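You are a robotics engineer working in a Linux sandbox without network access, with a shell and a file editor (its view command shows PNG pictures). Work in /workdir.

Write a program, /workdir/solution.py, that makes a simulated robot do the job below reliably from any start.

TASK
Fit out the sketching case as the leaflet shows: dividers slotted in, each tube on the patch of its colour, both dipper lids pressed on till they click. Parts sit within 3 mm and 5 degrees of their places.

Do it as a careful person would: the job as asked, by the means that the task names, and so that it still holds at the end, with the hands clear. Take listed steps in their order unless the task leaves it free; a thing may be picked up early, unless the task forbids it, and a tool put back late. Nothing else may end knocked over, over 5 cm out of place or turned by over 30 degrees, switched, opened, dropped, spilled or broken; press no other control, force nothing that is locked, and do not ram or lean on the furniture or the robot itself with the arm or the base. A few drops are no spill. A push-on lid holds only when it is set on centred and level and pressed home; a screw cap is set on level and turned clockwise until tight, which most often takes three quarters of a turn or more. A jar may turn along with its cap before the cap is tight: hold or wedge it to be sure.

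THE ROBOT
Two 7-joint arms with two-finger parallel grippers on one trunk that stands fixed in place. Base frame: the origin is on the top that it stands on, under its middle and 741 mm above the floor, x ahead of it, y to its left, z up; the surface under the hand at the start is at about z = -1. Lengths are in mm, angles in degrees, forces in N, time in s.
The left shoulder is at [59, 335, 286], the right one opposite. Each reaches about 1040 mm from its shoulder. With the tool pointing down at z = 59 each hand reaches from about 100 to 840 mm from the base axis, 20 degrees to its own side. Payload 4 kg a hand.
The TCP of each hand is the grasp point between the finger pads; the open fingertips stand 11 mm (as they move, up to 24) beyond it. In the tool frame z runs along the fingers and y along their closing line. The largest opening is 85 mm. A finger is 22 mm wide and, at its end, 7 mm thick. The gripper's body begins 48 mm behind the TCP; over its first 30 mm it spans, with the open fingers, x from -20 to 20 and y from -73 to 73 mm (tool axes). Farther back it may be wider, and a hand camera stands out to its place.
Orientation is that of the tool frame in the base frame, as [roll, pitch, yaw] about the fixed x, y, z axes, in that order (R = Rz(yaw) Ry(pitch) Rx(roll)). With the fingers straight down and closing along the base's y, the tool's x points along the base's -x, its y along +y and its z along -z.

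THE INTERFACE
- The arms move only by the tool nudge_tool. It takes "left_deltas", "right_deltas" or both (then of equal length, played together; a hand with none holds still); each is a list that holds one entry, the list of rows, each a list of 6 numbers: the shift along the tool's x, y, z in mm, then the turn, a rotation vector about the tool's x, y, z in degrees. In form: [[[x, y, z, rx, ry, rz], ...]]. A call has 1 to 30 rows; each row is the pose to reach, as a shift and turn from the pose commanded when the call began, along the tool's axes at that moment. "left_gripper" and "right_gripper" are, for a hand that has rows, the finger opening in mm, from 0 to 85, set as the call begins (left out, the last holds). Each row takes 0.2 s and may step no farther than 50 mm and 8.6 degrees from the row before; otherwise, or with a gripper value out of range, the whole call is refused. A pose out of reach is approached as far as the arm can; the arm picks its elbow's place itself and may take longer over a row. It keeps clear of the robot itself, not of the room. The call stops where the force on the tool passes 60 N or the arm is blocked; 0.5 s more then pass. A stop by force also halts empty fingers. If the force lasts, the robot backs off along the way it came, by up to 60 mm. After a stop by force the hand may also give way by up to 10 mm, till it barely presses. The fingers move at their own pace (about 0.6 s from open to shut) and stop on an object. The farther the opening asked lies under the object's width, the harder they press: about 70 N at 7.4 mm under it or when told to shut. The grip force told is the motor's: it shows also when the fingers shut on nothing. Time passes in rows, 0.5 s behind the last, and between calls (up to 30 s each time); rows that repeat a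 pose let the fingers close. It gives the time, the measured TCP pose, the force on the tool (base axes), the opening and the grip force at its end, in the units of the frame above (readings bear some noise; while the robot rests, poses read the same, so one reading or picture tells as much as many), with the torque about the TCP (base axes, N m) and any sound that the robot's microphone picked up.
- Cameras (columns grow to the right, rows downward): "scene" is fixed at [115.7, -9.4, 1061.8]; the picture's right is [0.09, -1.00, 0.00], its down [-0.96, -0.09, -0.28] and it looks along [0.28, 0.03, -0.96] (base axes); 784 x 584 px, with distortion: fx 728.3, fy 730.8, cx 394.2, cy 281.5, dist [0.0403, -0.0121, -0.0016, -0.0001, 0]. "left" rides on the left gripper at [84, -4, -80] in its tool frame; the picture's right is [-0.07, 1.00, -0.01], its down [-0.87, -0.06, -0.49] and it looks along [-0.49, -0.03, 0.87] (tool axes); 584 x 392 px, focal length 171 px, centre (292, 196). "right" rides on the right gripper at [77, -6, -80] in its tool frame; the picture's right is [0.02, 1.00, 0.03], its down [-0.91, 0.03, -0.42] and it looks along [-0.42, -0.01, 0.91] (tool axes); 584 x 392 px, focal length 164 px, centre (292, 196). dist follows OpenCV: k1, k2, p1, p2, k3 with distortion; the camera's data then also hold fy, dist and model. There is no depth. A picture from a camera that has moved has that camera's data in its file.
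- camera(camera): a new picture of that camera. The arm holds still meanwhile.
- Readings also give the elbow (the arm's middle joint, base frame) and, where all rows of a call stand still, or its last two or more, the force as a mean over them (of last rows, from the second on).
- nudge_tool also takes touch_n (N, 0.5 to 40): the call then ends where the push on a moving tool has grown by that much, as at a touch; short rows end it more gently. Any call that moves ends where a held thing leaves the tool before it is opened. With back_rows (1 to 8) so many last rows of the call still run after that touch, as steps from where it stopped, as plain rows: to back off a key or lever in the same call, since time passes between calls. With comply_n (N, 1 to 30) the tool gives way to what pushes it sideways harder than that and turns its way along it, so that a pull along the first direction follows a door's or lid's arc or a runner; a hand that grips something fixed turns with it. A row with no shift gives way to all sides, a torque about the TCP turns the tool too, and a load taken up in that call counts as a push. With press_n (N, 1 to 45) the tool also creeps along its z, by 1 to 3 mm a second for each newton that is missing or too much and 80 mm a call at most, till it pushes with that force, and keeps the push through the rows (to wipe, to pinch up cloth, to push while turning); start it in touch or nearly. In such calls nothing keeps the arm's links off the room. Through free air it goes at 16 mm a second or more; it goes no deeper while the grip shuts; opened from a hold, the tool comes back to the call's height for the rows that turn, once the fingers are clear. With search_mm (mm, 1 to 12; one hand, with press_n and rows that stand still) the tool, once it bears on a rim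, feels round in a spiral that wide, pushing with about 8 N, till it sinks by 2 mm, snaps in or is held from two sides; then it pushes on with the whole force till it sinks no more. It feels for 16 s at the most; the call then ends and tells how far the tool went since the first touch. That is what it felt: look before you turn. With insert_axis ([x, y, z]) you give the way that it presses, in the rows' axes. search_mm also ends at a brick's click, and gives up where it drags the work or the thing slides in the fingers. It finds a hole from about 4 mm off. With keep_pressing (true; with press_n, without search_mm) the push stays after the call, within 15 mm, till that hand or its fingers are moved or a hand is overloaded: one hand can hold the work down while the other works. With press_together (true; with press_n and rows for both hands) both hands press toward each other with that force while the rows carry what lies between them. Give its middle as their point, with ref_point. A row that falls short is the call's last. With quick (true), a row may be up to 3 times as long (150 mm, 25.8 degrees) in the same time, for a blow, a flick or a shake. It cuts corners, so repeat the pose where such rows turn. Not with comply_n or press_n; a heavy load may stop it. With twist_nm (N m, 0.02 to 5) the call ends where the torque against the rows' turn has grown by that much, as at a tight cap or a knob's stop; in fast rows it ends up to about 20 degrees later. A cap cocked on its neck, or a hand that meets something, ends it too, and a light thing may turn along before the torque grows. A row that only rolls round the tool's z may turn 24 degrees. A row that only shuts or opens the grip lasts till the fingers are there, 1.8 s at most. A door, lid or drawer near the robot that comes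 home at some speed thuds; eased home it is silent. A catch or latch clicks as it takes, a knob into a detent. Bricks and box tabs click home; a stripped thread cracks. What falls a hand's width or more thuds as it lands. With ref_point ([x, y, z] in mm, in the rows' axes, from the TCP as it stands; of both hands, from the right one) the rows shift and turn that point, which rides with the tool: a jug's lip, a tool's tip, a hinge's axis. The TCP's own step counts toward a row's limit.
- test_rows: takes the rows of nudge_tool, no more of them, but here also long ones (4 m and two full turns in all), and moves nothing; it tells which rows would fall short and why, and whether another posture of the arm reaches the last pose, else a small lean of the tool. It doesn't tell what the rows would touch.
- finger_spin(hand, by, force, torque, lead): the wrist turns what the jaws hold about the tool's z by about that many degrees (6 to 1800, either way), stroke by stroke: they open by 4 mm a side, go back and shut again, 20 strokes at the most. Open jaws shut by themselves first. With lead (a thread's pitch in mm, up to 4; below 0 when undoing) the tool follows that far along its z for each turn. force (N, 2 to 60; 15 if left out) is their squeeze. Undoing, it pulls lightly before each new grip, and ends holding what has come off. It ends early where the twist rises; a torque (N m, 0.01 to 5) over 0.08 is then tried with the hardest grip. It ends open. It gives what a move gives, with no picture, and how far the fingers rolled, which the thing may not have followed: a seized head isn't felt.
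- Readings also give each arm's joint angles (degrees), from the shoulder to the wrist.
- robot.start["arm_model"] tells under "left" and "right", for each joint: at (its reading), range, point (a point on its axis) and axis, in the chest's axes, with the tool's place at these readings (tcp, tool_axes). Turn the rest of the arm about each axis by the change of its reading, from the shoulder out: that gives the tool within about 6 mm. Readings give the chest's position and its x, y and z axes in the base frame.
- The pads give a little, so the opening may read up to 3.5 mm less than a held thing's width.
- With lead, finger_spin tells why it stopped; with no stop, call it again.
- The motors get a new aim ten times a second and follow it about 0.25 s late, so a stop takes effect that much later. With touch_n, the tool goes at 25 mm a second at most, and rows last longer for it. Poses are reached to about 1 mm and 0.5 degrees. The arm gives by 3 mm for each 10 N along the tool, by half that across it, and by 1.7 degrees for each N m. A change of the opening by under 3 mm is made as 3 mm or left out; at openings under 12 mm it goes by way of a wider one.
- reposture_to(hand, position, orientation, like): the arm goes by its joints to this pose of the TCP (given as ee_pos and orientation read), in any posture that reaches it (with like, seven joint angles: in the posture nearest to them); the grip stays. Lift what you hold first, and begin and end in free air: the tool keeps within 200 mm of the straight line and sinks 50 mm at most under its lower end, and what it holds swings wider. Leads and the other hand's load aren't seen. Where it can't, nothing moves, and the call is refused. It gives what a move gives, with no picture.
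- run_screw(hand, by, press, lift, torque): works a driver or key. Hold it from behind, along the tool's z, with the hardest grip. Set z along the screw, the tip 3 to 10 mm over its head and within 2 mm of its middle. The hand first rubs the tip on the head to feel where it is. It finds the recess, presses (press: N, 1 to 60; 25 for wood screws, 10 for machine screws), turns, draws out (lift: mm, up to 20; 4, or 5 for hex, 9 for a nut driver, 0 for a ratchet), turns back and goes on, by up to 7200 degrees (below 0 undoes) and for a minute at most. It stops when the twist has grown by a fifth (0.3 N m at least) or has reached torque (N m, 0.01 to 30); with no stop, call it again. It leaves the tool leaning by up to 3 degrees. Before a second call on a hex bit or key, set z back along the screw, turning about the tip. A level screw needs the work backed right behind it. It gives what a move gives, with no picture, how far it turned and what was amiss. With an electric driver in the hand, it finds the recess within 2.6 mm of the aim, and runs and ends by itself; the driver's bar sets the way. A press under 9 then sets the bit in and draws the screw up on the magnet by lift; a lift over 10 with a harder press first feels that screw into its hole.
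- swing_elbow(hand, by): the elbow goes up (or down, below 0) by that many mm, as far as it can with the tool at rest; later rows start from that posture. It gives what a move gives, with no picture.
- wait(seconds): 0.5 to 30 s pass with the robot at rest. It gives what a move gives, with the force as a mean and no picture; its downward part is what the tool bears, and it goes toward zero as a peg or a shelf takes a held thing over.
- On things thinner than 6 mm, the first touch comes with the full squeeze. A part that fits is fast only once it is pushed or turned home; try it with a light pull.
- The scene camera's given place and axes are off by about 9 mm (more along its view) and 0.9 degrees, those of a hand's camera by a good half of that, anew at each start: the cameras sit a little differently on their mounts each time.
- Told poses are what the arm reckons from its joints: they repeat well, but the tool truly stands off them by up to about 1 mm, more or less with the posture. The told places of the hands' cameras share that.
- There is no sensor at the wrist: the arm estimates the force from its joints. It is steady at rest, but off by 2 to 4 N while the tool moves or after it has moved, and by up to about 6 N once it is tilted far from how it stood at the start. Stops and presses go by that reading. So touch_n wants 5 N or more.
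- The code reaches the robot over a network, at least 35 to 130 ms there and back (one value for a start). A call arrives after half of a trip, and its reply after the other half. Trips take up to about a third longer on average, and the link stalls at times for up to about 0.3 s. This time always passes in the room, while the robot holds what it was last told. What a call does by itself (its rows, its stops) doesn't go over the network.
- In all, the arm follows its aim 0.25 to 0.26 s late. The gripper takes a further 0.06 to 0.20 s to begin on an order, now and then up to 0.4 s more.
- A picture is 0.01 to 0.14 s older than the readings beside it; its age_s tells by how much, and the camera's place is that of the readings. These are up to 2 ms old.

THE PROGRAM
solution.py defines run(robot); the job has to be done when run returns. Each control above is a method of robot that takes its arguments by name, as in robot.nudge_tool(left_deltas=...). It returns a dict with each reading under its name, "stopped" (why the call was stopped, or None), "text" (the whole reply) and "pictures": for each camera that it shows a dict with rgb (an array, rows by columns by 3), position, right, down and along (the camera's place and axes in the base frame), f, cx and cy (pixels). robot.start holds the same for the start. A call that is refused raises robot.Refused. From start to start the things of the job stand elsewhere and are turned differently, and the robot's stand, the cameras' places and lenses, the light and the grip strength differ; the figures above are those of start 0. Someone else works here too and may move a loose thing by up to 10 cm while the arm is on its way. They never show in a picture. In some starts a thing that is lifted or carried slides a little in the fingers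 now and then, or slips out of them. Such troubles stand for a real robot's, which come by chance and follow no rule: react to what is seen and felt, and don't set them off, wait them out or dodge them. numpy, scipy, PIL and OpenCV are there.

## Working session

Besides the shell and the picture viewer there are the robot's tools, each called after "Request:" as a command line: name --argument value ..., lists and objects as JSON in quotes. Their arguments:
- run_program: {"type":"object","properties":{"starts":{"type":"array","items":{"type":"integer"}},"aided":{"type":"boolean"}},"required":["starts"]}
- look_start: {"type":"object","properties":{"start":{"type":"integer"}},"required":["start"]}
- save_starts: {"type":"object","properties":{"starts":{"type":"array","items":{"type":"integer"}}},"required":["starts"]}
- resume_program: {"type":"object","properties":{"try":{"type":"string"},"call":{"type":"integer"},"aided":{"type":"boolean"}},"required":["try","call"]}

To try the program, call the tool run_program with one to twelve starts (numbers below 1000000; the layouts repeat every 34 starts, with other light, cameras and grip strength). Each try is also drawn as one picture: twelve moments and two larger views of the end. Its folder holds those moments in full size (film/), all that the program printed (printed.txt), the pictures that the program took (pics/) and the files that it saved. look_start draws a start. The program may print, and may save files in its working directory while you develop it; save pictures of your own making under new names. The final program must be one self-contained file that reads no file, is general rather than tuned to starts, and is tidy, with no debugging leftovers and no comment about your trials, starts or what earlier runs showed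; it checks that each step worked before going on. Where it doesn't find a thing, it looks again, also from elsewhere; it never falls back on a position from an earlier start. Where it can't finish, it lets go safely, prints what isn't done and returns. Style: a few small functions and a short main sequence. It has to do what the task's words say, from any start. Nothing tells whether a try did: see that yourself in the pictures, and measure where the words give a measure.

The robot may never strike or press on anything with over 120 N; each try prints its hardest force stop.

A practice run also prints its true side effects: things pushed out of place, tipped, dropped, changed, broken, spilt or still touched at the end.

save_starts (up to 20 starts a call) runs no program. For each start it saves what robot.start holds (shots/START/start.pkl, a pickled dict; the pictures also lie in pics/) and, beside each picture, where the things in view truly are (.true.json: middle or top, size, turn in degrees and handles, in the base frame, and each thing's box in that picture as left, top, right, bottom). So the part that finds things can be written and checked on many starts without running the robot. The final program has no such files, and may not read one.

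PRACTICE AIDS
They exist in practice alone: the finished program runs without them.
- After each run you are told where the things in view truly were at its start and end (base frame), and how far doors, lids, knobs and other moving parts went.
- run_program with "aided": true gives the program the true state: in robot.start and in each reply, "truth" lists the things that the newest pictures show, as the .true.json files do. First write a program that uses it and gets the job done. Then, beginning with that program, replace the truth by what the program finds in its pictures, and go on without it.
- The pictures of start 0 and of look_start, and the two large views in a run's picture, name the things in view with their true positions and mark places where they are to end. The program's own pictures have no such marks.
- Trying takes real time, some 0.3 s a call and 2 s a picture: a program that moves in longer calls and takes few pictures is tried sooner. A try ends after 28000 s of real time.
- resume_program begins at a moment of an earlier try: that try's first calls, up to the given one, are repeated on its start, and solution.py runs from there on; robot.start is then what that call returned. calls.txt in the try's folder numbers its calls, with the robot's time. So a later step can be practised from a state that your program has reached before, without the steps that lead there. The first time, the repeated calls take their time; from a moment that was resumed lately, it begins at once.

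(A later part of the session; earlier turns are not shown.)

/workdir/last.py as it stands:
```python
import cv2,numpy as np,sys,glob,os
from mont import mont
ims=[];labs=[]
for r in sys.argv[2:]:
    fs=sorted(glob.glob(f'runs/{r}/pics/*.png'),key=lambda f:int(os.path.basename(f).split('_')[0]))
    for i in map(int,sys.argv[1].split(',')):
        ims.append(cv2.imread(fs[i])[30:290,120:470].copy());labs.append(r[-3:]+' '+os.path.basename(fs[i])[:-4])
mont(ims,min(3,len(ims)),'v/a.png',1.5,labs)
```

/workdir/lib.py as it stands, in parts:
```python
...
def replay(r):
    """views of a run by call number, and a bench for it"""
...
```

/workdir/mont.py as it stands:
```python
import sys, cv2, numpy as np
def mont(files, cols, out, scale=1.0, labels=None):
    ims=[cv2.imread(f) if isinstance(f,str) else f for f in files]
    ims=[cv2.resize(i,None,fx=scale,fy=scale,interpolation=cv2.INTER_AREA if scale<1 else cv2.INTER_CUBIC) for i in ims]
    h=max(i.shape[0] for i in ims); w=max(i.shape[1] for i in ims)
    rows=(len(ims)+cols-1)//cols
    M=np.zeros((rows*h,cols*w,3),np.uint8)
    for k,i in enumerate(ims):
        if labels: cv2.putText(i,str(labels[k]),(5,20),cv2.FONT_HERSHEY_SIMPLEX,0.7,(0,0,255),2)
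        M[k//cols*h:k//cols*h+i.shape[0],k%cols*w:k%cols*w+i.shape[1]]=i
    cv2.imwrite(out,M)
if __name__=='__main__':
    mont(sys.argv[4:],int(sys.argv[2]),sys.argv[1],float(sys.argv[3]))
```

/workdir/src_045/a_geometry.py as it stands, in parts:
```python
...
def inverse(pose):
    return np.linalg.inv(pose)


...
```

Request:
run_program --starts '[430,431,432,433,434,435,436,437,438,439]'

```text
start 430: the program ran to its end; ended at 1427 s after 883 calls; force stops 0; side effects: none; picture: runs/046_start430/film.png
truly, at the start (base frame, mm): long divider middle [467.0, 215.0, 23.0], turned -179.0 degrees; long divider middle [467.0, 250.0, 23.0], turned -179.0 degrees; short divider middle [466.0, 288.0, 23.0], turned 1.0 degrees; short divider middle [465.0, 326.0, 23.0], turned 1.0 degrees; short divider middle [464.0, 364.0, 23.0], turned 1.0 degrees; short divider middle [463.0, 402.0, 23.0], turned -179.0 degrees; yellow gouache tube middle [235.0, -169.0, 5.0], turned -169.0 degrees; red gouache tube middle [634.0, -312.0, 5.0], turned -11.0 degrees; blue gouache tube middle [251.0, -324.0, 14.0], turned -51.0 degrees; green gouache tube middle [232.0, -63.0, 7.0], turned 164.0 degrees; white gouache tube middle [355.0, -282.0, 16.0], turned -106.0 degrees; water dipper middle [469.0, -239.0, 19.0], turned -49.0 degrees; travel brush middle [320.0, 330.0, 17.0], turned 91.0 degrees; water dipper middle [548.0, -129.0, 19.0], turned -34.0 degrees; travel brush middle [272.0, 329.0, 17.0], turned 91.0 degrees; round sponge middle [505.0, -187.0, 17.0]
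truly, at the end (base frame, mm): long divider middle [444.0, 48.0, 21.0], turned -89.0 degrees; long divider middle [392.0, 46.0, 21.0], turned 91.0 degrees; short divider middle [470.0, -27.0, 21.0], turned 1.0 degrees; short divider middle [469.0, 23.0, 21.0], turned 1.0 degrees; short divider middle [466.0, 73.0, 21.0], turned 1.0 degrees; short divider middle [466.0, 124.0, 21.0], turned 2.0 degrees; yellow gouache tube middle [494.0, 149.0, 22.0], turned -87.0 degrees; red gouache tube middle [496.0, 99.0, 22.0], turned -89.0 degrees; blue gouache tube middle [497.0, 48.0, 22.0], turned -90.0 degrees; green gouache tube middle [498.0, -3.0, 22.0], turned -87.0 degrees; white gouache tube middle [498.0, -53.0, 22.0], turned -88.0 degrees; water dipper middle [416.0, 98.0, 25.0], turned -48.0 degrees; travel brush middle [374.0, 47.0, 28.0], turned -89.0 degrees; water dipper middle [415.0, 147.0, 25.0], turned 10.0 degrees; travel brush middle [353.0, 46.0, 28.0], turned -89.0 degrees; round sponge middle [419.0, 47.0, 23.0]
The case is fitted out.

start 431: the program ran to its end; ended at 1466 s after 869 calls; force stops 0; side effects: none; picture: runs/046_start431/film.png
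truly, at the start (base frame, mm): long divider middle [451.0, 242.0, 22.0], turned -175.0 degrees; long divider middle [448.0, 278.0, 22.0], turned -175.0 degrees; short divider middle [445.0, 318.0, 22.0], turned 5.0 degrees; short divider middle [442.0, 356.0, 22.0], turned -175.0 degrees; short divider middle [438.0, 395.0, 22.0], turned -175.0 degrees; short divider middle [435.0, 433.0, 22.0], turned -175.0 degrees; yellow gouache tube middle [530.0, -269.0, 16.0], turned 160.0 degrees; red gouache tube middle [656.0, -277.0, 10.0], turned 137.0 degrees; blue gouache tube middle [251.0, -300.0, 5.0], turned 178.0 degrees; green gouache tube middle [438.0, -261.0, 16.0], turned -11.0 degrees; white gouache tube middle [305.0, -124.0, 16.0], turned -152.0 degrees; water dipper middle [493.0, -115.0, 19.0], turned 3.0 degrees; travel brush middle [294.0, 350.0, 17.0], turned 95.0 degrees; water dipper middle [644.0, -169.0, 8.0], turned -2.0 degrees; travel brush middle [245.0, 346.0, 17.0], turned -85.0 degrees; round sponge middle [276.0, -202.0, 17.0]
truly, at the end (base frame, mm): long divider middle [438.0, 71.0, 20.0], turned -85.0 degrees; long divider middle [386.0, 66.0, 20.0], turned -85.0 degrees; short divider middle [469.0, -4.0, 20.0], turned 5.0 degrees; short divider middle [465.0, 47.0, 20.0], turned 5.0 degrees; short divider middle [461.0, 99.0, 20.0], turned 5.0 degrees; short divider middle [456.0, 150.0, 20.0], turned 5.0 degrees; yellow gouache tube middle [484.0, 178.0, 21.0], turned -87.0 degrees; red gouache tube middle [487.0, 126.0, 21.0], turned -84.0 degrees; blue gouache tube middle [491.0, 74.0, 21.0], turned -84.0 degrees; green gouache tube middle [496.0, 24.0, 21.0], turned -84.0 degrees; white gouache tube middle [501.0, -27.0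, 21.0], turned -87.0 degrees; water dipper middle [404.0, 174.0, 25.0], turned 48.0 degrees; travel brush middle [367.0, 64.0, 28.0], turned -85.0 degrees; water dipper middle [407.0, 119.0, 25.0], turned 14.0 degrees; travel brush middle [346.0, 63.0, 28.0], turned -85.0 degrees; round sponge middle [412.0, 68.0, 22.0]
The case is fitted out.

start 432: the program ran to its end; ended at 1248 s after 782 calls; force stops 0; side effects: none; picture: runs/046_start432/film.png
truly, at the start (base frame, mm): long divider middle [475.0, 181.0, 26.0], turned 179.0 degrees; long divider middle [475.0, 219.0, 26.0], turned 179.0 degrees; short divider middle [476.0, 261.0, 26.0], turned 179.0 degrees; short divider middle [474.0, 308.0, 26.0], turned 5.0 degrees; short divider middle [477.0, 342.0, 26.0], turned 179.0 degrees; short divider middle [478.0, 383.0, 26.0], turned -1.0 degrees; yellow gouache tube middle [243.0, -361.0, 19.0], turned 173.0 degrees; red gouache tube middle [406.0, -327.0, 19.0], turned -166.0 degrees; blue gouache tube middle [346.0, -341.0, 19.0], turned -175.0 degrees; green gouache tube middle [497.0, -343.0, 19.0], turned -1.0 degrees; white gouache tube middle [570.0, -344.0, 19.0], turned 148.0 degrees; water dipper middle [221.0, -248.0, 18.0], turned -158.0 degrees; travel brush middle [320.0, 311.0, 21.0], turned -91.0 degrees; water dipper middle [596.0, -117.0, 23.0], turned 69.0 degrees; travel brush middle [268.0, 312.0, 21.0], turned -91.0 degrees; round sponge middle [221.0, 23.0, 15.0]
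truly, at the end (base frame, mm): long divider middle [443.0, 2.0, 24.0], turned 89.0 degrees; long divider middle [387.0, 3.0, 24.0], turned -91.0 degrees; short divider middle [467.0, -81.0, 24.0], turned -1.0 degrees; short divider middle [467.0, -26.0, 24.0], turned -1.0 degrees; short divider middle [468.0, 28.0, 24.0], turned -1.0 degrees; short divider middle [469.0, 84.0, 24.0], turned -1.0 degrees; yellow gouache tube middle [501.0, 111.0, 25.0], turned -92.0 degrees; red gouache tube middle [502.0, 55.0, 25.0], turned -91.0 degrees; blue gouache tube middle [499.0, 0.0, 25.0], turned -90.0 degrees; green gouache tube middle [499.0, -55.0, 25.0], turned -90.0 degrees; white gouache tube middle [497.0, -109.0, 25.0], turned -92.0 degrees; water dipper middle [415.0, 58.0, 29.0], turned -115.0 degrees; travel brush middle [367.0, 3.0, 33.0], turned -91.0 degrees; water dipper middle [416.0, 111.0, 29.0], turned 43.0 degrees; travel brush middle [345.0, 4.0, 32.0], turned -91.0 degrees; round sponge middle [415.0, 2.0, 26.0]
The case is fitted out.

start 433: the program ran to its end; ended at 2181 s after 1147 calls; force stops 0; side effects: none; picture: runs/046_start433/film.png
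truly, at the start (base frame, mm): long divider middle [505.0, 207.0, 29.0], turned -178.0 degrees; long divider middle [504.0, 244.0, 29.0], turned -178.0 degrees; short divider middle [502.0, 284.0, 29.0], turned -178.0 degrees; short divider middle [500.0, 323.0, 29.0], turned -178.0 degrees; short divider middle [499.0, 362.0, 29.0], turned 2.0 degrees; short divider middle [497.0, 402.0, 29.0], turned -178.0 degrees; yellow gouache tube middle [555.0, -270.0, 22.0], turned 131.0 degrees; red gouache tube middle [649.0, -282.0, 22.0], turned 22.0 degrees; blue gouache tube middle [265.0, -318.0, 12.0], turned 155.0 degrees; green gouache tube middle [462.0, -299.0, 22.0], turned -179.0 degrees; white gouache tube middle [412.0, -293.0, 22.0], turned -8.0 degrees; water dipper middle [259.0, 11.0, 14.0], turned -72.0 degrees; travel brush middle [349.0, 323.0, 24.0], turned 92.0 degrees; water dipper middle [588.0, -152.0, 26.0], turned 41.0 degrees; travel brush middle [300.0, 321.0, 24.0], turned 92.0 degrees; round sponge middle [496.0, -164.0, 23.0]
truly, at the end (base frame, mm): long divider middle [484.0, 33.0, 27.0], turned 93.0 degrees; long divider middle [430.0, 31.0, 27.0], turned 93.0 degrees; short divider middle [513.0, -44.0, 27.0], turned 2.0 degrees; short divider middle [510.0, 8.0, 27.0], turned 2.0 degrees; short divider middle [508.0, 61.0, 27.0], turned 2.0 degrees; short divider middle [505.0, 113.0, 27.0], turned 2.0 degrees; yellow gouache tube middle [535.0, 140.0, 28.0], turned -88.0 degrees; red gouache tube middle [536.0, 89.0, 28.0], turned -89.0 degrees; blue gouache tube middle [538.0, 36.0, 28.0], turned -85.0 degrees; green gouache tube middle [541.0, -17.0, 28.0], turned -86.0 degrees; white gouache tube middle [543.0, -69.0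, 28.0], turned -87.0 degrees; water dipper middle [455.0, 85.0, 32.0], turned -71.0 degrees; travel brush middle [411.0, 30.0, 35.0], turned -88.0 degrees; water dipper middle [453.0, 137.0, 32.0], turned 89.0 degrees; travel brush middle [390.0, 28.0, 35.0], turned -88.0 degrees; round sponge middle [457.0, 32.0, 29.0]
short divider: stopped in row 5 (left hand): the held thing left the tool; the commanded pose is now the measured one
short divider: the arm has no free way there
short divider: it is not in the fingers
short divider: stopped (left hand): the held thing left the tool; the commanded pose is now the measured one
short divider: the other hand cannot take it over
yellow tube: it is no longer there
The case is fitted out.

start 434: the program ran to its end; ended at 1273 s after 758 calls; force stops 0; side effects: none; picture: runs/046_start434/film.png
truly, at the start (base frame, mm): long divider middle [538.0, 211.0, 25.0], turned 3.0 degrees; long divider middle [536.0, 248.0, 25.0], turned -177.0 degrees; short divider middle [535.0, 288.0, 25.0], turned -177.0 degrees; short divider middle [533.0, 328.0, 25.0], turned -177.0 degrees; short divider middle [531.0, 367.0, 25.0], turned -177.0 degrees; short divider middle [545.0, 408.0, 25.0], turned -177.0 degrees; yellow gouache tube middle [512.0, -227.0, 18.0], turned -27.0 degrees; red gouache tube middle [572.0, -304.0, 18.0], turned -44.0 degrees; blue gouache tube middle [309.0, -303.0, 7.0], turned -180.0 degrees; green gouache tube middle [427.0, -315.0, 18.0], turned 120.0 degrees; white gouache tube middle [654.0, -269.0, 18.0], turned 1.0 degrees; water dipper middle [695.0, -282.0, 22.0], turned -69.0 degrees; travel brush middle [381.0, 328.0, 20.0], turned 93.0 degrees; water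 dipper middle [673.0, 16.0, 22.0], turned -156.0 degrees; travel brush middle [331.0, 326.0, 20.0], turned 93.0 degrees; round sponge middle [420.0, -231.0, 19.0]
truly, at the end (base frame, mm): long divider middle [518.0, 36.0, 23.0], turned 92.0 degrees; long divider middle [464.0, 34.0, 23.0], turned -88.0 degrees; short divider middle [546.0, -42.0, 23.0], turned 3.0 degrees; short divider middle [543.0, 11.0, 23.0], turned 3.0 degrees; short divider middle [542.0, 63.0, 23.0], turned 2.0 degrees; short divider middle [540.0, 116.0, 23.0], turned 3.0 degrees; yellow gouache tube middle [569.0, 144.0, 24.0], turned -88.0 degrees; red gouache tube middle [571.0, 92.0, 24.0], turned -88.0 degrees; blue gouache tube middle [573.0, 40.0, 24.0], turned -89.0 degrees; green gouache tube middle [576.0, -15.0, 24.0], turned -87.0 degrees; white gouache tube middle [578.0, -68.0, 24.0], turned -87.0 degrees; water dipper middle [490.0, 89.0, 28.0], turned -103.0 degrees; travel brush middle [444.0, 34.0, 31.0], turned -88.0 degrees; water dipper middle [487.0, 141.0, 28.0], turned 156.0 degrees; travel brush middle [423.0, 32.0, 31.0], turned -88.0 degrees; round sponge middle [490.0, 34.0, 25.0]
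The case is fitted out.

start 435: the program ran to its end; ended at 1332 s after 824 calls; force stops 0; side effects: none; picture: runs/046_start435/film.png
truly, at the start (base frame, mm): long divider middle [526.0, 131.0, 22.0], turned 175.0 degrees; long divider middle [528.0, 166.0, 22.0], turned 175.0 degrees; short divider middle [532.0, 204.0, 22.0], turned -5.0 degrees; short divider middle [535.0, 242.0, 22.0], turned -5.0 degrees; short divider middle [538.0, 280.0, 22.0], turned -5.0 degrees; short divider middle [541.0, 318.0, 22.0], turned 175.0 degrees; yellow gouache tube middle [279.0, -362.0, 15.0], turned 50.0 degrees; red gouache tube middle [646.0, -389.0, 4.0], turned -8.0 degrees; blue gouache tube middle [422.0, -365.0, 15.0], turned -67.0 degrees; green gouache tube middle [509.0, -366.0, 15.0], turned 140.0 degrees; white gouache tube middle [355.0, -282.0, 15.0], turned 107.0 degrees; water dipper middle [522.0, -273.0, 19.0], turned 138.0 degrees; travel brush middle [390.0, 260.0, 17.0], turned 85.0 degrees; water dipper middle [595.0, -353.0, 19.0], turned -174.0 degrees; travel brush middle [342.0, 264.0, 17.0], turned -95.0 degrees; round sponge middle [638.0, -129.0, 16.0]
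truly, at the end (base frame, mm): long divider middle [485.0, -34.0, 20.0], turned -95.0 degrees; long divider middle [434.0, -29.0, 20.0], turned 85.0 degrees; short divider middle [503.0, -112.0, 20.0], turned -4.0 degrees; short divider middle [507.0, -61.0, 20.0], turned -5.0 degrees; short divider middle [511.0, -10.0, 20.0], turned -5.0 degrees; short divider middle [515.0, 40.0, 20.0], turned -5.0 degrees; yellow gouache tube middle [546.0, 63.0, 21.0], turned -95.0 degrees; red gouache tube middle [541.0, 13.0, 21.0], turned -92.0 degrees; blue gouache tube middle [537.0, -37.0, 21.0], turned -95.0 degrees; green gouache tube middle [534.0, -89.0, 21.0], turned -93.0 degrees; white gouache tube middle [529.0, -138.0, 21.0], turned -93.0 degrees; water dipper middle [468.0, 69.0, 24.0], turned -179.0 degrees; travel brush middle [415.0, -28.0, 27.0], turned -95.0 degrees; water dipper middle [464.0, 20.0, 24.0], turned -161.0 degrees; travel brush middle [395.0, -26.0, 28.0], turned -95.0 degrees; round sponge middle [459.0, -31.0, 22.0]
The case is fitted out.

start 436: the program ran to its end; ended at 2933 s after 1443 calls; force stops 0; side effects: none; picture: runs/046_start436/film.png
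truly, at the start (base frame, mm): long divider middle [537.0, 175.0, 25.0], turned 175.0 degrees; long divider middle [540.0, 210.0, 25.0], turned 175.0 degrees; short divider middle [544.0, 249.0, 25.0], turned -5.0 degrees; short divider middle [547.0, 288.0, 25.0], turned 175.0 degrees; short divider middle [550.0, 326.0, 25.0], turned 175.0 degrees; short divider middle [553.0, 365.0, 25.0], turned -5.0 degrees; yellow gouache tube middle [385.0, -290.0, 18.0], turned 22.0 degrees; red gouache tube middle [663.0, -305.0, 9.0], turned 37.0 degrees; blue gouache tube middle [263.0, -241.0, 13.0], turned 124.0 degrees; green gouache tube middle [458.0, -328.0, 18.0], turned -161.0 degrees; white gouache tube middle [551.0, -307.0, 18.0], turned -14.0 degrees; water dipper middle [485.0, -179.0, 22.0], turned 140.0 degrees; travel brush middle [401.0, 307.0, 20.0], turned 85.0 degrees; water dipper middle [563.0, -226.0, 22.0], turned -95.0 degrees; travel brush middle [352.0, 311.0, 20.0], turned -95.0 degrees; round sponge middle [592.0, -398.0, 13.0]
truly, at the end (base frame, mm): long divider middle [496.0, 8.0, 23.0], turned 85.0 degrees; long divider middle [443.0, 13.0, 23.0], turned 85.0 degrees; short divider middle [514.0, -70.0, 23.0], turned -5.0 degrees; short divider middle [518.0, -20.0, 23.0], turned -5.0 degrees; short divider middle [522.0, 32.0, 23.0], turned -5.0 degrees; short divider middle [526.0, 83.0, 23.0], turned -5.0 degrees; yellow gouache tube middle [559.0, 106.0, 24.0], turned -95.0 degrees; red gouache tube middle [596.0, -246.0, 18.0], turned 27.0 degrees; blue gouache tube middle [548.0, 5.0, 24.0], turned -95.0 degrees; green gouache tube middle [545.0, -48.0, 24.0], turned -95.0 degrees; white gouache tube middle [541.0, -97.0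, 24.0], turned -95.0 degrees; water dipper middle [478.0, 114.0, 27.0], turned -176.0 degrees; travel brush middle [425.0, 15.0, 31.0], turned -95.0 degrees; water dipper middle [475.0, 63.0, 27.0], turned -47.0 degrees; travel brush middle [404.0, 16.0, 31.0], turned -95.0 degrees; round sponge middle [470.0, 11.0, 25.0]
short divider: stopped (left hand): the held thing left the tool; the commanded pose is now the measured one
green tube: stopped in row 4 (right hand): the held thing left the tool; the commanded pose is now the measured one
red tube: stopped in row 7 (right hand): the held thing left the tool; the commanded pose is now the measured one
red tube: it is nowhere to be seen
red tube: it is nowhere to be seen
red tube: it is nowhere to be seen
red tube: it is not in the fingers
dipper: it is no longer there
tape: it is no longer there
Not done: red tube

start 437: the program ran to its end; ended at 1308 s after 820 calls; force stops 0; side effects: none; picture: runs/046_start437/film.png
truly, at the start (base frame, mm): long divider middle [525.0, 138.0, 29.0], turned 174.0 degrees; long divider middle [529.0, 175.0, 29.0], turned 174.0 degrees; short divider middle [533.0, 216.0, 29.0], turned 174.0 degrees; short divider middle [537.0, 257.0, 29.0], turned 174.0 degrees; short divider middle [541.0, 297.0, 29.0], turned 174.0 degrees; short divider middle [545.0, 337.0, 29.0], turned 174.0 degrees; yellow gouache tube middle [512.0, -373.0, 22.0], turned -9.0 degrees; red gouache tube middle [437.0, -363.0, 22.0], turned -132.0 degrees; blue gouache tube middle [282.0, -335.0, 22.0], turned 166.0 degrees; green gouache tube middle [356.0, -327.0, 22.0], turned 131.0 degrees; white gouache tube middle [611.0, -369.0, 22.0], turned 62.0 degrees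; water dipper middle [281.0, -21.0, 26.0], turned -141.0 degrees; travel brush middle [384.0, 279.0, 24.0], turned -96.0 degrees; water dipper middle [301.0, 52.0, 26.0], turned 106.0 degrees; travel brush middle [333.0, 284.0, 23.0], turned 84.0 degrees; round sponge middle [280.0, -148.0, 23.0]
truly, at the end (base frame, mm): long divider middle [479.0, -35.0, 27.0], turned -96.0 degrees; long divider middle [425.0, -29.0, 27.0], turned -96.0 degrees; short divider middle [497.0, -118.0, 27.0], turned -6.0 degrees; short divider middle [501.0, -64.0, 27.0], turned -6.0 degrees; short divider middle [507.0, -10.0, 27.0], turned -6.0 degrees; short divider middle [512.0, 43.0, 27.0], turned -6.0 degrees; yellow gouache tube middle [545.0, 66.0, 28.0], turned -93.0 degrees; red gouache tube middle [540.0, 14.0, 28.0], turned -95.0 degrees; blue gouache tube middle [535.0, -40.0, 28.0], turned -97.0 degrees; green gouache tube middle [529.0, -93.0, 28.0], turned -97.0 degrees; white gouache tube middle [523.0, -148.0, 28.0], turned -94.0 degrees; water dipper middle [458.0, 23.0, 31.0], turned -126.0 degrees; travel brush middle [405.0, -27.0, 35.0], turned -96.0 degrees; water dipper middle [462.0, 74.0, 31.0], turned 92.0 degrees; travel brush middle [383.0, -25.0, 35.0], turned -96.0 degrees; round sponge middle [451.0, -32.0, 29.0]
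The case is fitted out.

start 438: the program ran to its end; ended at 1503 s after 909 calls; force stops 0; side effects: none; picture: runs/046_start438/film.png
truly, at the start (base frame, mm): long divider middle [530.0, 188.0, 22.0], turned 177.0 degrees; long divider middle [532.0, 224.0, 22.0], turned 177.0 degrees; short divider middle [535.0, 264.0, 22.0], turned -3.0 degrees; short divider middle [537.0, 302.0, 22.0], turned 177.0 degrees; short divider middle [539.0, 341.0, 22.0], turned -3.0 degrees; short divider middle [542.0, 380.0, 22.0], turned -3.0 degrees; yellow gouache tube middle [255.0, -312.0, 4.0], turned -18.0 degrees; red gouache tube middle [623.0, -329.0, 15.0], turned -91.0 degrees; blue gouache tube middle [536.0, -308.0, 15.0], turned 132.0 degrees; green gouache tube middle [305.0, -324.0, 15.0], turned 144.0 degrees; white gouache tube middle [388.0, -302.0, 15.0], turned -8.0 degrees; water dipper middle [445.0, -250.0, 18.0], turned 171.0 degrees; travel brush middle [389.0, 318.0, 16.0], turned 87.0 degrees; water dipper middle [607.0, -181.0, 18.0], turned -30.0 degrees; travel brush middle [340.0, 321.0, 16.0], turned 87.0 degrees; round sponge middle [302.0, 18.0, 16.0]
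truly, at the end (base frame, mm): long divider middle [492.0, 20.0, 20.0], turned -93.0 degrees; long divider middle [440.0, 23.0, 20.0], turned -93.0 degrees; short divider middle [512.0, -60.0, 20.0], turned -4.0 degrees; short divider middle [515.0, -7.0, 20.0], turned -4.0 degrees; short divider middle [518.0, 44.0, 20.0], turned -4.0 degrees; short divider middle [521.0, 96.0, 20.0], turned -3.0 degrees; yellow gouache tube middle [553.0, 118.0, 21.0], turned -93.0 degrees; red gouache tube middle [549.0, 69.0, 21.0], turned -95.0 degrees; blue gouache tube middle [546.0, 17.0, 21.0], turned -94.0 degrees; green gouache tube middle [544.0, -35.0, 21.0], turned -93.0 degrees; white gouache tube middle [539.0, -88.0, 21.0], turned -93.0 degrees; water dipper middle [470.0, 74.0, 24.0], turned 164.0 degrees; travel brush middle [420.0, 24.0, 28.0], turned -93.0 degrees; water dipper middle [473.0, 124.0, 24.0], turned 19.0 degrees; travel brush middle [400.0, 25.0, 27.0], turned -93.0 degrees; round sponge middle [466.0, 21.0, 22.0]
dipper: stopped (right hand): the held thing left the tool; the commanded pose is now the measured one
dipper: stopped (right hand): the held thing left the tool; the commanded pose is now the measured one
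dipper: neither hand can take it
The case is fitted out.

start 439: the program ran to its end; ended at 1254 s after 782 calls; force stops 0; side effects: none; picture: runs/046_start439/film.png
truly, at the start (base frame, mm): long divider middle [505.0, 149.0, 24.0], turned 176.0 degrees; long divider middle [507.0, 185.0, 24.0], turned 176.0 degrees; short divider middle [509.0, 225.0, 24.0], turned -4.0 degrees; short divider middle [512.0, 263.0, 24.0], turned -4.0 degrees; short divider middle [514.0, 302.0, 24.0], turned -4.0 degrees; short divider middle [517.0, 341.0, 24.0], turned -4.0 degrees; yellow gouache tube middle [508.0, -330.0, 17.0], turned -4.0 degrees; red gouache tube middle [340.0, -344.0, 17.0], turned 4.0 degrees; blue gouache tube middle [227.0, -351.0, 6.0], turned 0.0 degrees; green gouache tube middle [415.0, -342.0, 17.0], turned 138.0 degrees; white gouache tube middle [597.0, -377.0, 17.0], turned -103.0 degrees; water dipper middle [324.0, -263.0, 21.0], turned 27.0 degrees; travel brush middle [364.0, 280.0, 19.0], turned 86.0 degrees; water dipper middle [544.0, -201.0, 21.0], turned -65.0 degrees; travel brush middle [315.0, 283.0, 19.0], turned -94.0 degrees; round sponge middle [284.0, -14.0, 18.0]
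truly, at the end (base frame, mm): long divider middle [466.0, -19.0, 22.0], turned -94.0 degrees; long divider middle [413.0, -15.0, 22.0], turned 86.0 degrees; short divider middle [485.0, -98.0, 22.0], turned -4.0 degrees; short divider middle [488.0, -46.0, 22.0], turned -4.0 degrees; short divider middle [491.0, 6.0, 22.0], turned -4.0 degrees; short divider middle [495.0, 57.0, 22.0], turned -4.0 degrees; yellow gouache tube middle [526.0, 80.0, 23.0], turned -92.0 degrees; red gouache tube middle [522.0, 29.0, 23.0], turned -93.0 degrees; blue gouache tube middle [519.0, -21.0, 23.0], turned -95.0 degrees; green gouache tube middle [516.0, -75.0, 23.0], turned -92.0 degrees; white gouache tube middle [513.0, -125.0, 23.0], turned -94.0 degrees; water dipper middle [443.0, 34.0, 26.0], turned 27.0 degrees; travel brush middle [394.0, -15.0, 30.0], turned -94.0 degrees; water dipper middle [446.0, 88.0, 26.0], turned -51.0 degrees; travel brush middle [373.0, -12.0, 30.0], turned -94.0 degrees; round sponge middle [440.0, -16.0, 24.0]
The case is fitted out.
```

```bash
cd /workdir && cp solution.py solution_046.py && cat > res046.txt <<'EOF'
430 444 48 21 -89;392 46 21 91;470 -27 21 1;469 23 21 1;466 73 21 1;466 124 21 2;494 149 22 -87;496 99 22 -89;497 48 22 -90;498 -3 22 -87;498 -53 22 -88;416 98 25 -48;374 47 28 -89;415 147 25 10;353 46 28 -89;419 47 23 0
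431 438 71 20 -85;386 66 20 -85;469 -4 20 5;465 47 20 5;461 99 20 5;456 150 20 5;484 178 21 -87;487 126 21 -84;491 74 21 -84;496 24 21 -84;501 -27 21 -87;404 174 25 48;367 64 28 -85;407 119 25 14;346 63 28 -85;412 68 22 0
432 443 2 24 89;387 3 24 -91;467 -81 24 -1;467 -26 24 -1;468 28 24 -1;469 84 24 -1;501 111 25 -92;502 55 25 -91;499 0 25 -90;499 -55 25 -90;497 -109 25 -92;415 58 29 -115;367 3 33 -91;416 111 29 43;345 4 32 -91;415 2 26 0
433 484 33 27 93;430 31 27 93;513 -44 27 2;510 8 27 2;508 61 27 2;505 113 27 2;535 140 28 -88;536 89 28 -89;538 36 28 -85;541 -17 28 -86;543 -69 28 -87;455 85 32 -71;411 30 35 -88;453 137 32 89;390 28 35 -88;457 32 29 0
434 518 36 23 92;464 34 23 -88;546 -42 23 3;543 11 23 3;542 63 23 2;540 116 23 3;569 144 24 -88;571 92 24 -88;573 40 24 -89;576 -15 24 -87;578 -68 24 -87;490 89 28 -103;444 34 31 -88;487 141 28 156;423 32 31 -88;490 34 25 0
435 485 -34 20 -95;434 -29 20 85;503 -112 20 -4;507 -61 20 -5;511 -10 20 -5;515 40 20 -5;546 63 21 -95;541 13 21 -92;537 -37 21 -95;534 -89 21 -93;529 -138 21 -93;468 69 24 -179;415 -28 27 -95;464 20 24 -161;395 -26 28 -95;459 -31 22 0
437 479 -35 27 -96;425 -29 27 -96;497 -118 27 -6;501 -64 27 -6;507 -10 27 -6;512 43 27 -6;545 66 28 -93;540 14 28 -95;535 -40 28 -97;529 -93 28 -97;523 -148 28 -94;458 23 31 -126;405 -27 35 -96;462 74 31 92;383 -25 35 -96;451 -32 29 0
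438 492 20 20 -93;440 23 20 -93;512 -60 20 -4;515 -7 20 -4;518 44 20 -4;521 96 20 -3;553 118 21 -93;549 69 21 -95;546 17 21 -94;544 -35 21 -93;539 -88 21 -93;470 74 24 164;420 24 28 -93;473 124 24 19;400 25 27 -93;466 21 22 0
439 466 -19 22 -94;413 -15 22 86;485 -98 22 -4;488 -46 22 -4;491 6 22 -4;495 57 22 -4;526 80 23 -92;522 29 23 -93;519 -21 23 -95;516 -75 23 -92;513 -125 23 -94;443 34 26 27;394 -15 30 -94;446 88 26 -51;373 -12 30 -94;440 -16 24 0
EOF
python3 judge.py < res046.txt; python3 last.py -5 046_start430 046_start431 046_start432 046_start433 046_start434 046_start435 046_start437 046_start438 046_start439 && echo ok
```

```text
430 scale 0.962 div 1.1 tubes (0.4,-1.3,1) (0.9,-0.7,-1) (0.4,-1.2,-2) (-0.1,-1.6,1) (-1.5,-1.0,0) dip 0.9 1.0 brush 1.5 1.1 sponge 0.9 MAX 1.9
431 scale 0.983 div 0.7 tubes (0.8,-0.5,-2) (-0.7,-0.9,1) (-1.1,-1.4,1) (-0.4,0.1,1) (0.2,0.5,-2) dip 2.5 1.3 brush 0.9 0.1 sponge 0.6 MAX 2.5
432 scale 1.039 div 0.8 tubes (0.1,0.9,-1) (2.0,-0.5,-0) (-0.2,-1.0,1) (0.6,-1.4,1) (-0.6,-0.8,-1) dip 1.3 0.4 brush 0.3 1.0 sponge 0.5 MAX 2.0
433 scale 1.002 div 0.5 tubes (1.2,-1.2,-1) (-0.3,0.5,-2) (-0.8,0.1,2) (-0.4,-0.3,1) (-0.9,0.3,0) dip 0.5 0.8 brush 0.7 0.8 sponge 0.3 MAX 1.7
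434 scale 1.005 div 0.8 tubes (0.0,0.3,-0) (0.1,1.1,-0) (0.2,1.9,-1) (1.2,-0.3,1) (1.3,-0.5,1) dip 1.5 0.3 brush 1.3 0.6 sponge 1.4 MAX 1.9
435 scale 0.965 div 0.7 tubes (-0.1,-0.1,-0) (-1.1,0.4,3) (-1.0,1.0,-0) (0.2,-0.4,2) (-0.8,1.1,2) dip 0.6 1.2 brush 0.6 0.7 sponge 0.8 MAX 1.4
437 scale 1.025 div 0.8 tubes (-0.3,-1.1,3) (-0.2,0.5,1) (0.0,0.2,-1) (-0.8,0.7,-1) (-1.5,-0.7,2) dip 1.8 1.1 brush 0.7 0.5 sponge 0.8 MAX 1.8
438 scale 0.985 div 0.9 tubes (1.0,-2.0,0) (-0.1,0.6,-2) (-0.1,0.3,-1) (1.0,0.1,0) (-0.9,-1.3,0) dip 1.4 1.3 brush 1.1 0.6 sponge 0.4 MAX 2.2
439 scale 0.985 div 0.7 tubes (-0.0,-1.2,2) (-0.7,-0.5,1) (-0.5,1.2,-1) (0.0,-1.1,2) (0.3,0.6,-0) dip 0.8 1.6 brush 1.1 0.7 sponge 1.2 MAX 1.6
ok
```

Request:
save_starts --starts '[436,433,438]'

```text
shots/436: start.pkl, pics/000_scene.true.json, pics/000_right.true.json, pics/000_left.true.json
shots/433: start.pkl, pics/000_scene.true.json, pics/000_right.true.json, pics/000_left.true.json
shots/438: start.pkl, pics/000_scene.true.json, pics/000_right.true.json, pics/000_left.true.json
```

View /workdir/v/a.png

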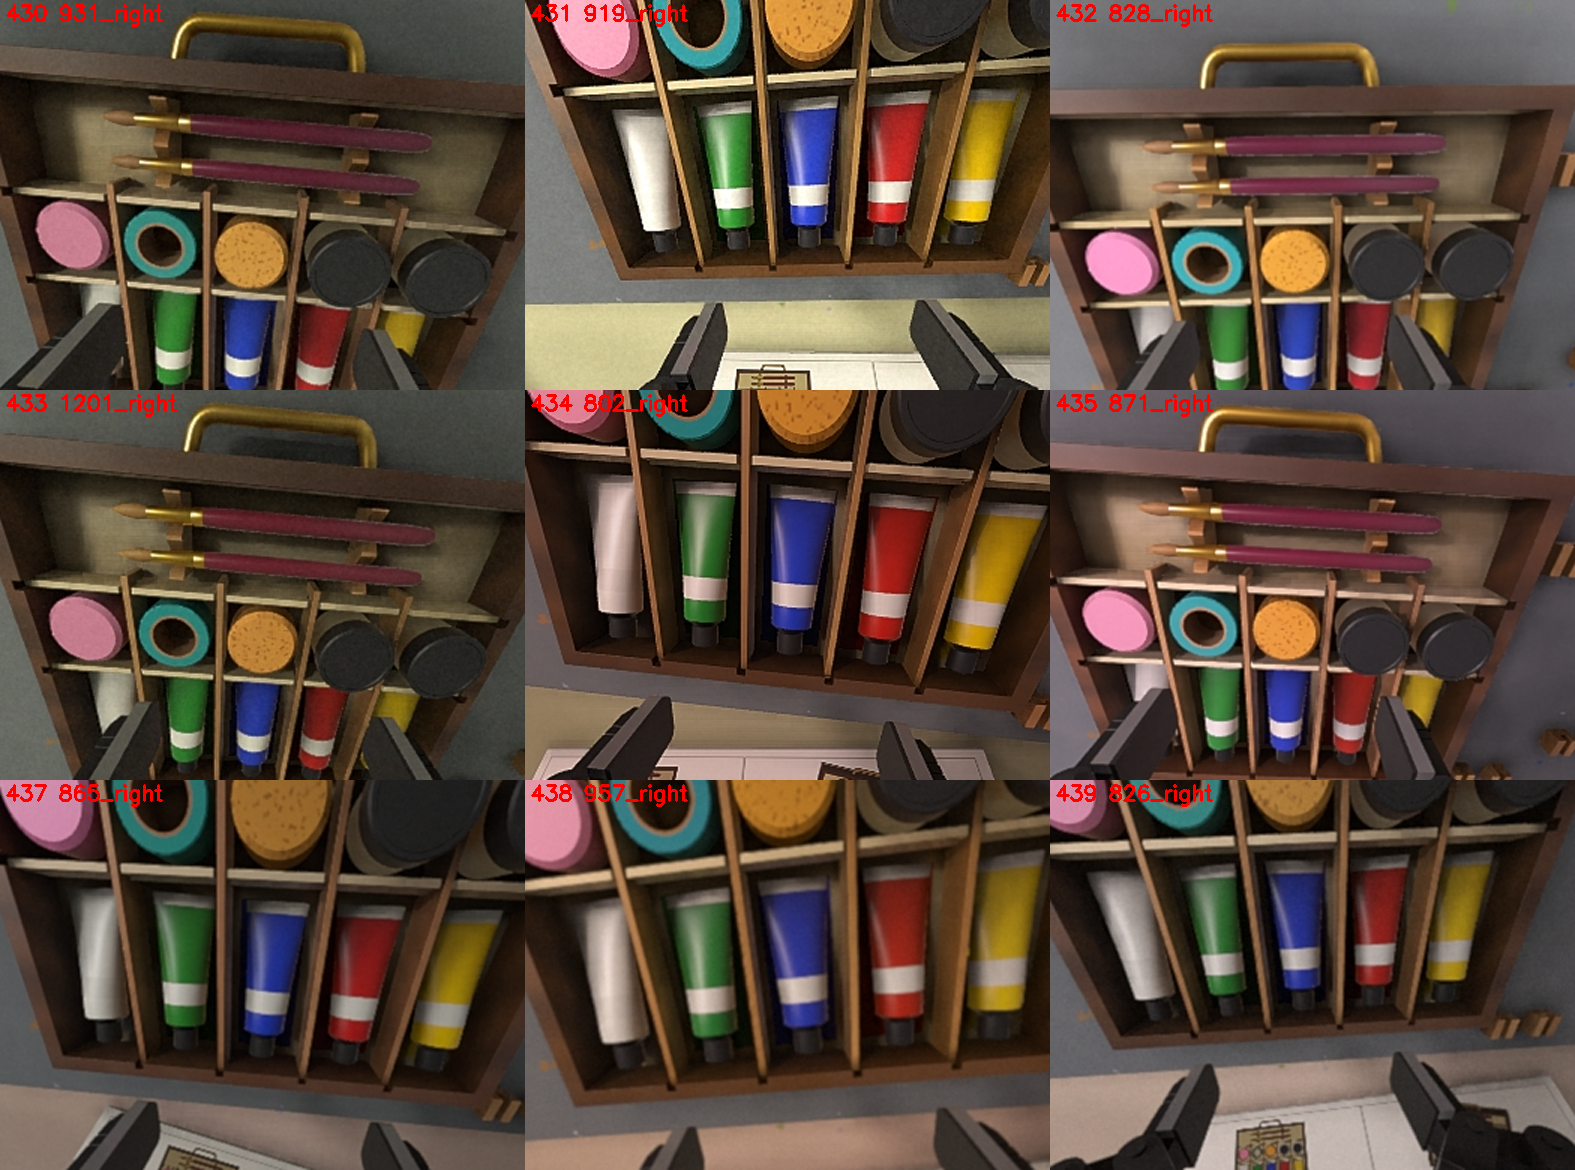

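```bash
cd /workdir; (python3 rebuild.py 046_start436 9 > o1.txt 2>&1 & python3 rebuild.py 046_start433 0 > o2.txt 2>&1; wait); grep -E "red|Error" o1.txt; tail -1 o2.txt; python3 - <<'EOF'
from lib import *
b=replay('046_start436')
S=b.S['seen'];out=[]
for e in S:
    p=inverse(b.board)@e['tool']
    if 480<e['n']<1160: out.append('|%d'%e['n'] if p[2,3]>300 and e['hand']=='left' else '' if p[2,3]>300 else '%s%d,%d'%(e['hand'][0],round(p[0,3]/10),round(p[1,3]/10)))
print(' '.join(out))
EOF
```

```text
red tube [ 193.7 -299.    -7.3] yaw 131.4 tilt [8.4 7.4] support 0.71
1.0008818374103159
r7,-5 r1,1 r1,-12 |492  l-22,-19 l-14,-29 l-24,-30 l-24,-28 l9,0 l9,0 l9,0 l1,-7 l1,6 l7,0 l1,7 l1,-7 |537  r12,-31 r18,-19 r16,-26 r10,-25 |554  r5,-37 r4,-25 r15,-24 r16,-36 r6,-35 r5,-23 r16,-22 r17,-34 r7,-40 r6,-28 r17,-28 r18,-40 r13,-43 r10,-31 r21,-30 r24,-43 r9,-37 r11,-29 r23,-41 r13,-41 r11,-29 r23,-40 l-19,0 l16,2 l3,16 l7,25 l-2,30 l-13,33 l-11,22 r16,-11 r17,-24 r19,-38 r6,-38 r6,-25 r-7,-25 r-7,-38 r-19,-36 r-20,-23 r-19,-10 |652  r5,-37 r4,-25 r15,-24 r16,-36 r6,-35 r5,-23 r16,-22 r17,-34 r7,-40 r6,-28 r17,-28 r18,-40 r13,-43 r10,-31 r21,-30 r24,-43 r9,-37 r11,-29 r23,-40 r12,-41 r11,-29 r23,-40 l-15,2 l20,4 l7,18 l3,23 l-2,32 l-17,31 l-15,20 r21,-7 r15,-23 r23,-36 r10,-36 r10,-23 r-3,-23 r-3,-36 r-15,-34 r-16,-21 r-15,-8 |754  r5,-37 r4,-25 r15,-24 r16,-37 r6,-35 r5,-23 r16,-22 r17,-34 r7,-40 r6,-28 r17,-28 r18,-40 r13,-43 r10,-31 r21,-30 r24,-43 r9,-37 r11,-29 r23,-41 r13,-41 r11,-29 r23,-40 l-23,2 l13,4 l-1,18 l11,23 l8,32 l-9,31 l-7,20 r12,-9 r15,-23 r15,-36 r2,-36 r2,-23 r-11,-23 r-11,-36 r-18,-36 r-24,-21 r-23,-8 |857  r5,-37 r4,-25 r15,-24 r16,-36 r6,-35 r5,-23 r16,-22 r17,-34 r7,-40 r6,-28 r17,-28 r18,-40 r13,-43 r10,-31 r21,-30 r24,-43 r9,-37 r11,-29 r23,-40 r12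,-41 r11,-29 r23,-40 l-19,0 l16,2 l3,16 l7,25 l-2,30 l-13,33 l-11,22 r16,-11 r17,-24 r19,-38 r6,-38 r6,-25 r-7,-25 r-7,-38 r-19,-36 r-20,-23 r-19,-10 r9,-32 r18,-21 r14,-20 r12,-21 |968  r-16,-30 r-4,-24 r-10,-27 r-10,-24 r9,10 r9,10 l5,10 l11,15 l-2,13 l7,10 l2,17 l1,4 |1016  r0,-26 r-6,-15 r1,-19 r1,-19 r-3,10 r-3,10 r-2,10 r3,5 r-10,8 |1045  r9,-30 r2,-19 r9,-23 |1056  r11,-40 r10,-28 r25,-40 r10,-37 r11,-33 r22,-32 r21,-36 r11,-35 r12,-31 r21,-38 r13,-43 r10,-31 r20,-30 r24,-42 r6,-40 r5,-28 r16,-27 r17,-39 r5,-34 r4,-22 r15,-21 r16,-33 r4,-37 r3,-25 r14,-24 r15,-36 r3,-34 r2,-22 r13,-21 r14,-33 r6,-29 r0,-18 r7,-22 r7,-22 r-3,5 r-2,5
```

```bash
cd /workdir && cat > t102.py <<'EOF'
from lib import *
b=replay('046_start436');N=[n for n in b.N if 537<n<580]
print(N,[n for n in b.N if 945<n<972])
ns=[N[4],N[8],N[9],N[12]]+[n for n in b.N if n<968][-4:]
ims=[(b.V[n].rgb[40:280,150:430,::-1]).astype(np.uint8).copy() for n in ns]
mont(ims,4,'v/a.png',1.4,[str(n) for n in ns])
EOF
python3 t102.py
```

```text
[538, 541, 543, 545, 552, 554, 555, 558, 560, 562, 564, 568, 570, 572, 574, 577, 579] [947, 949, 951, 955, 957, 959, 966, 968, 969]
```

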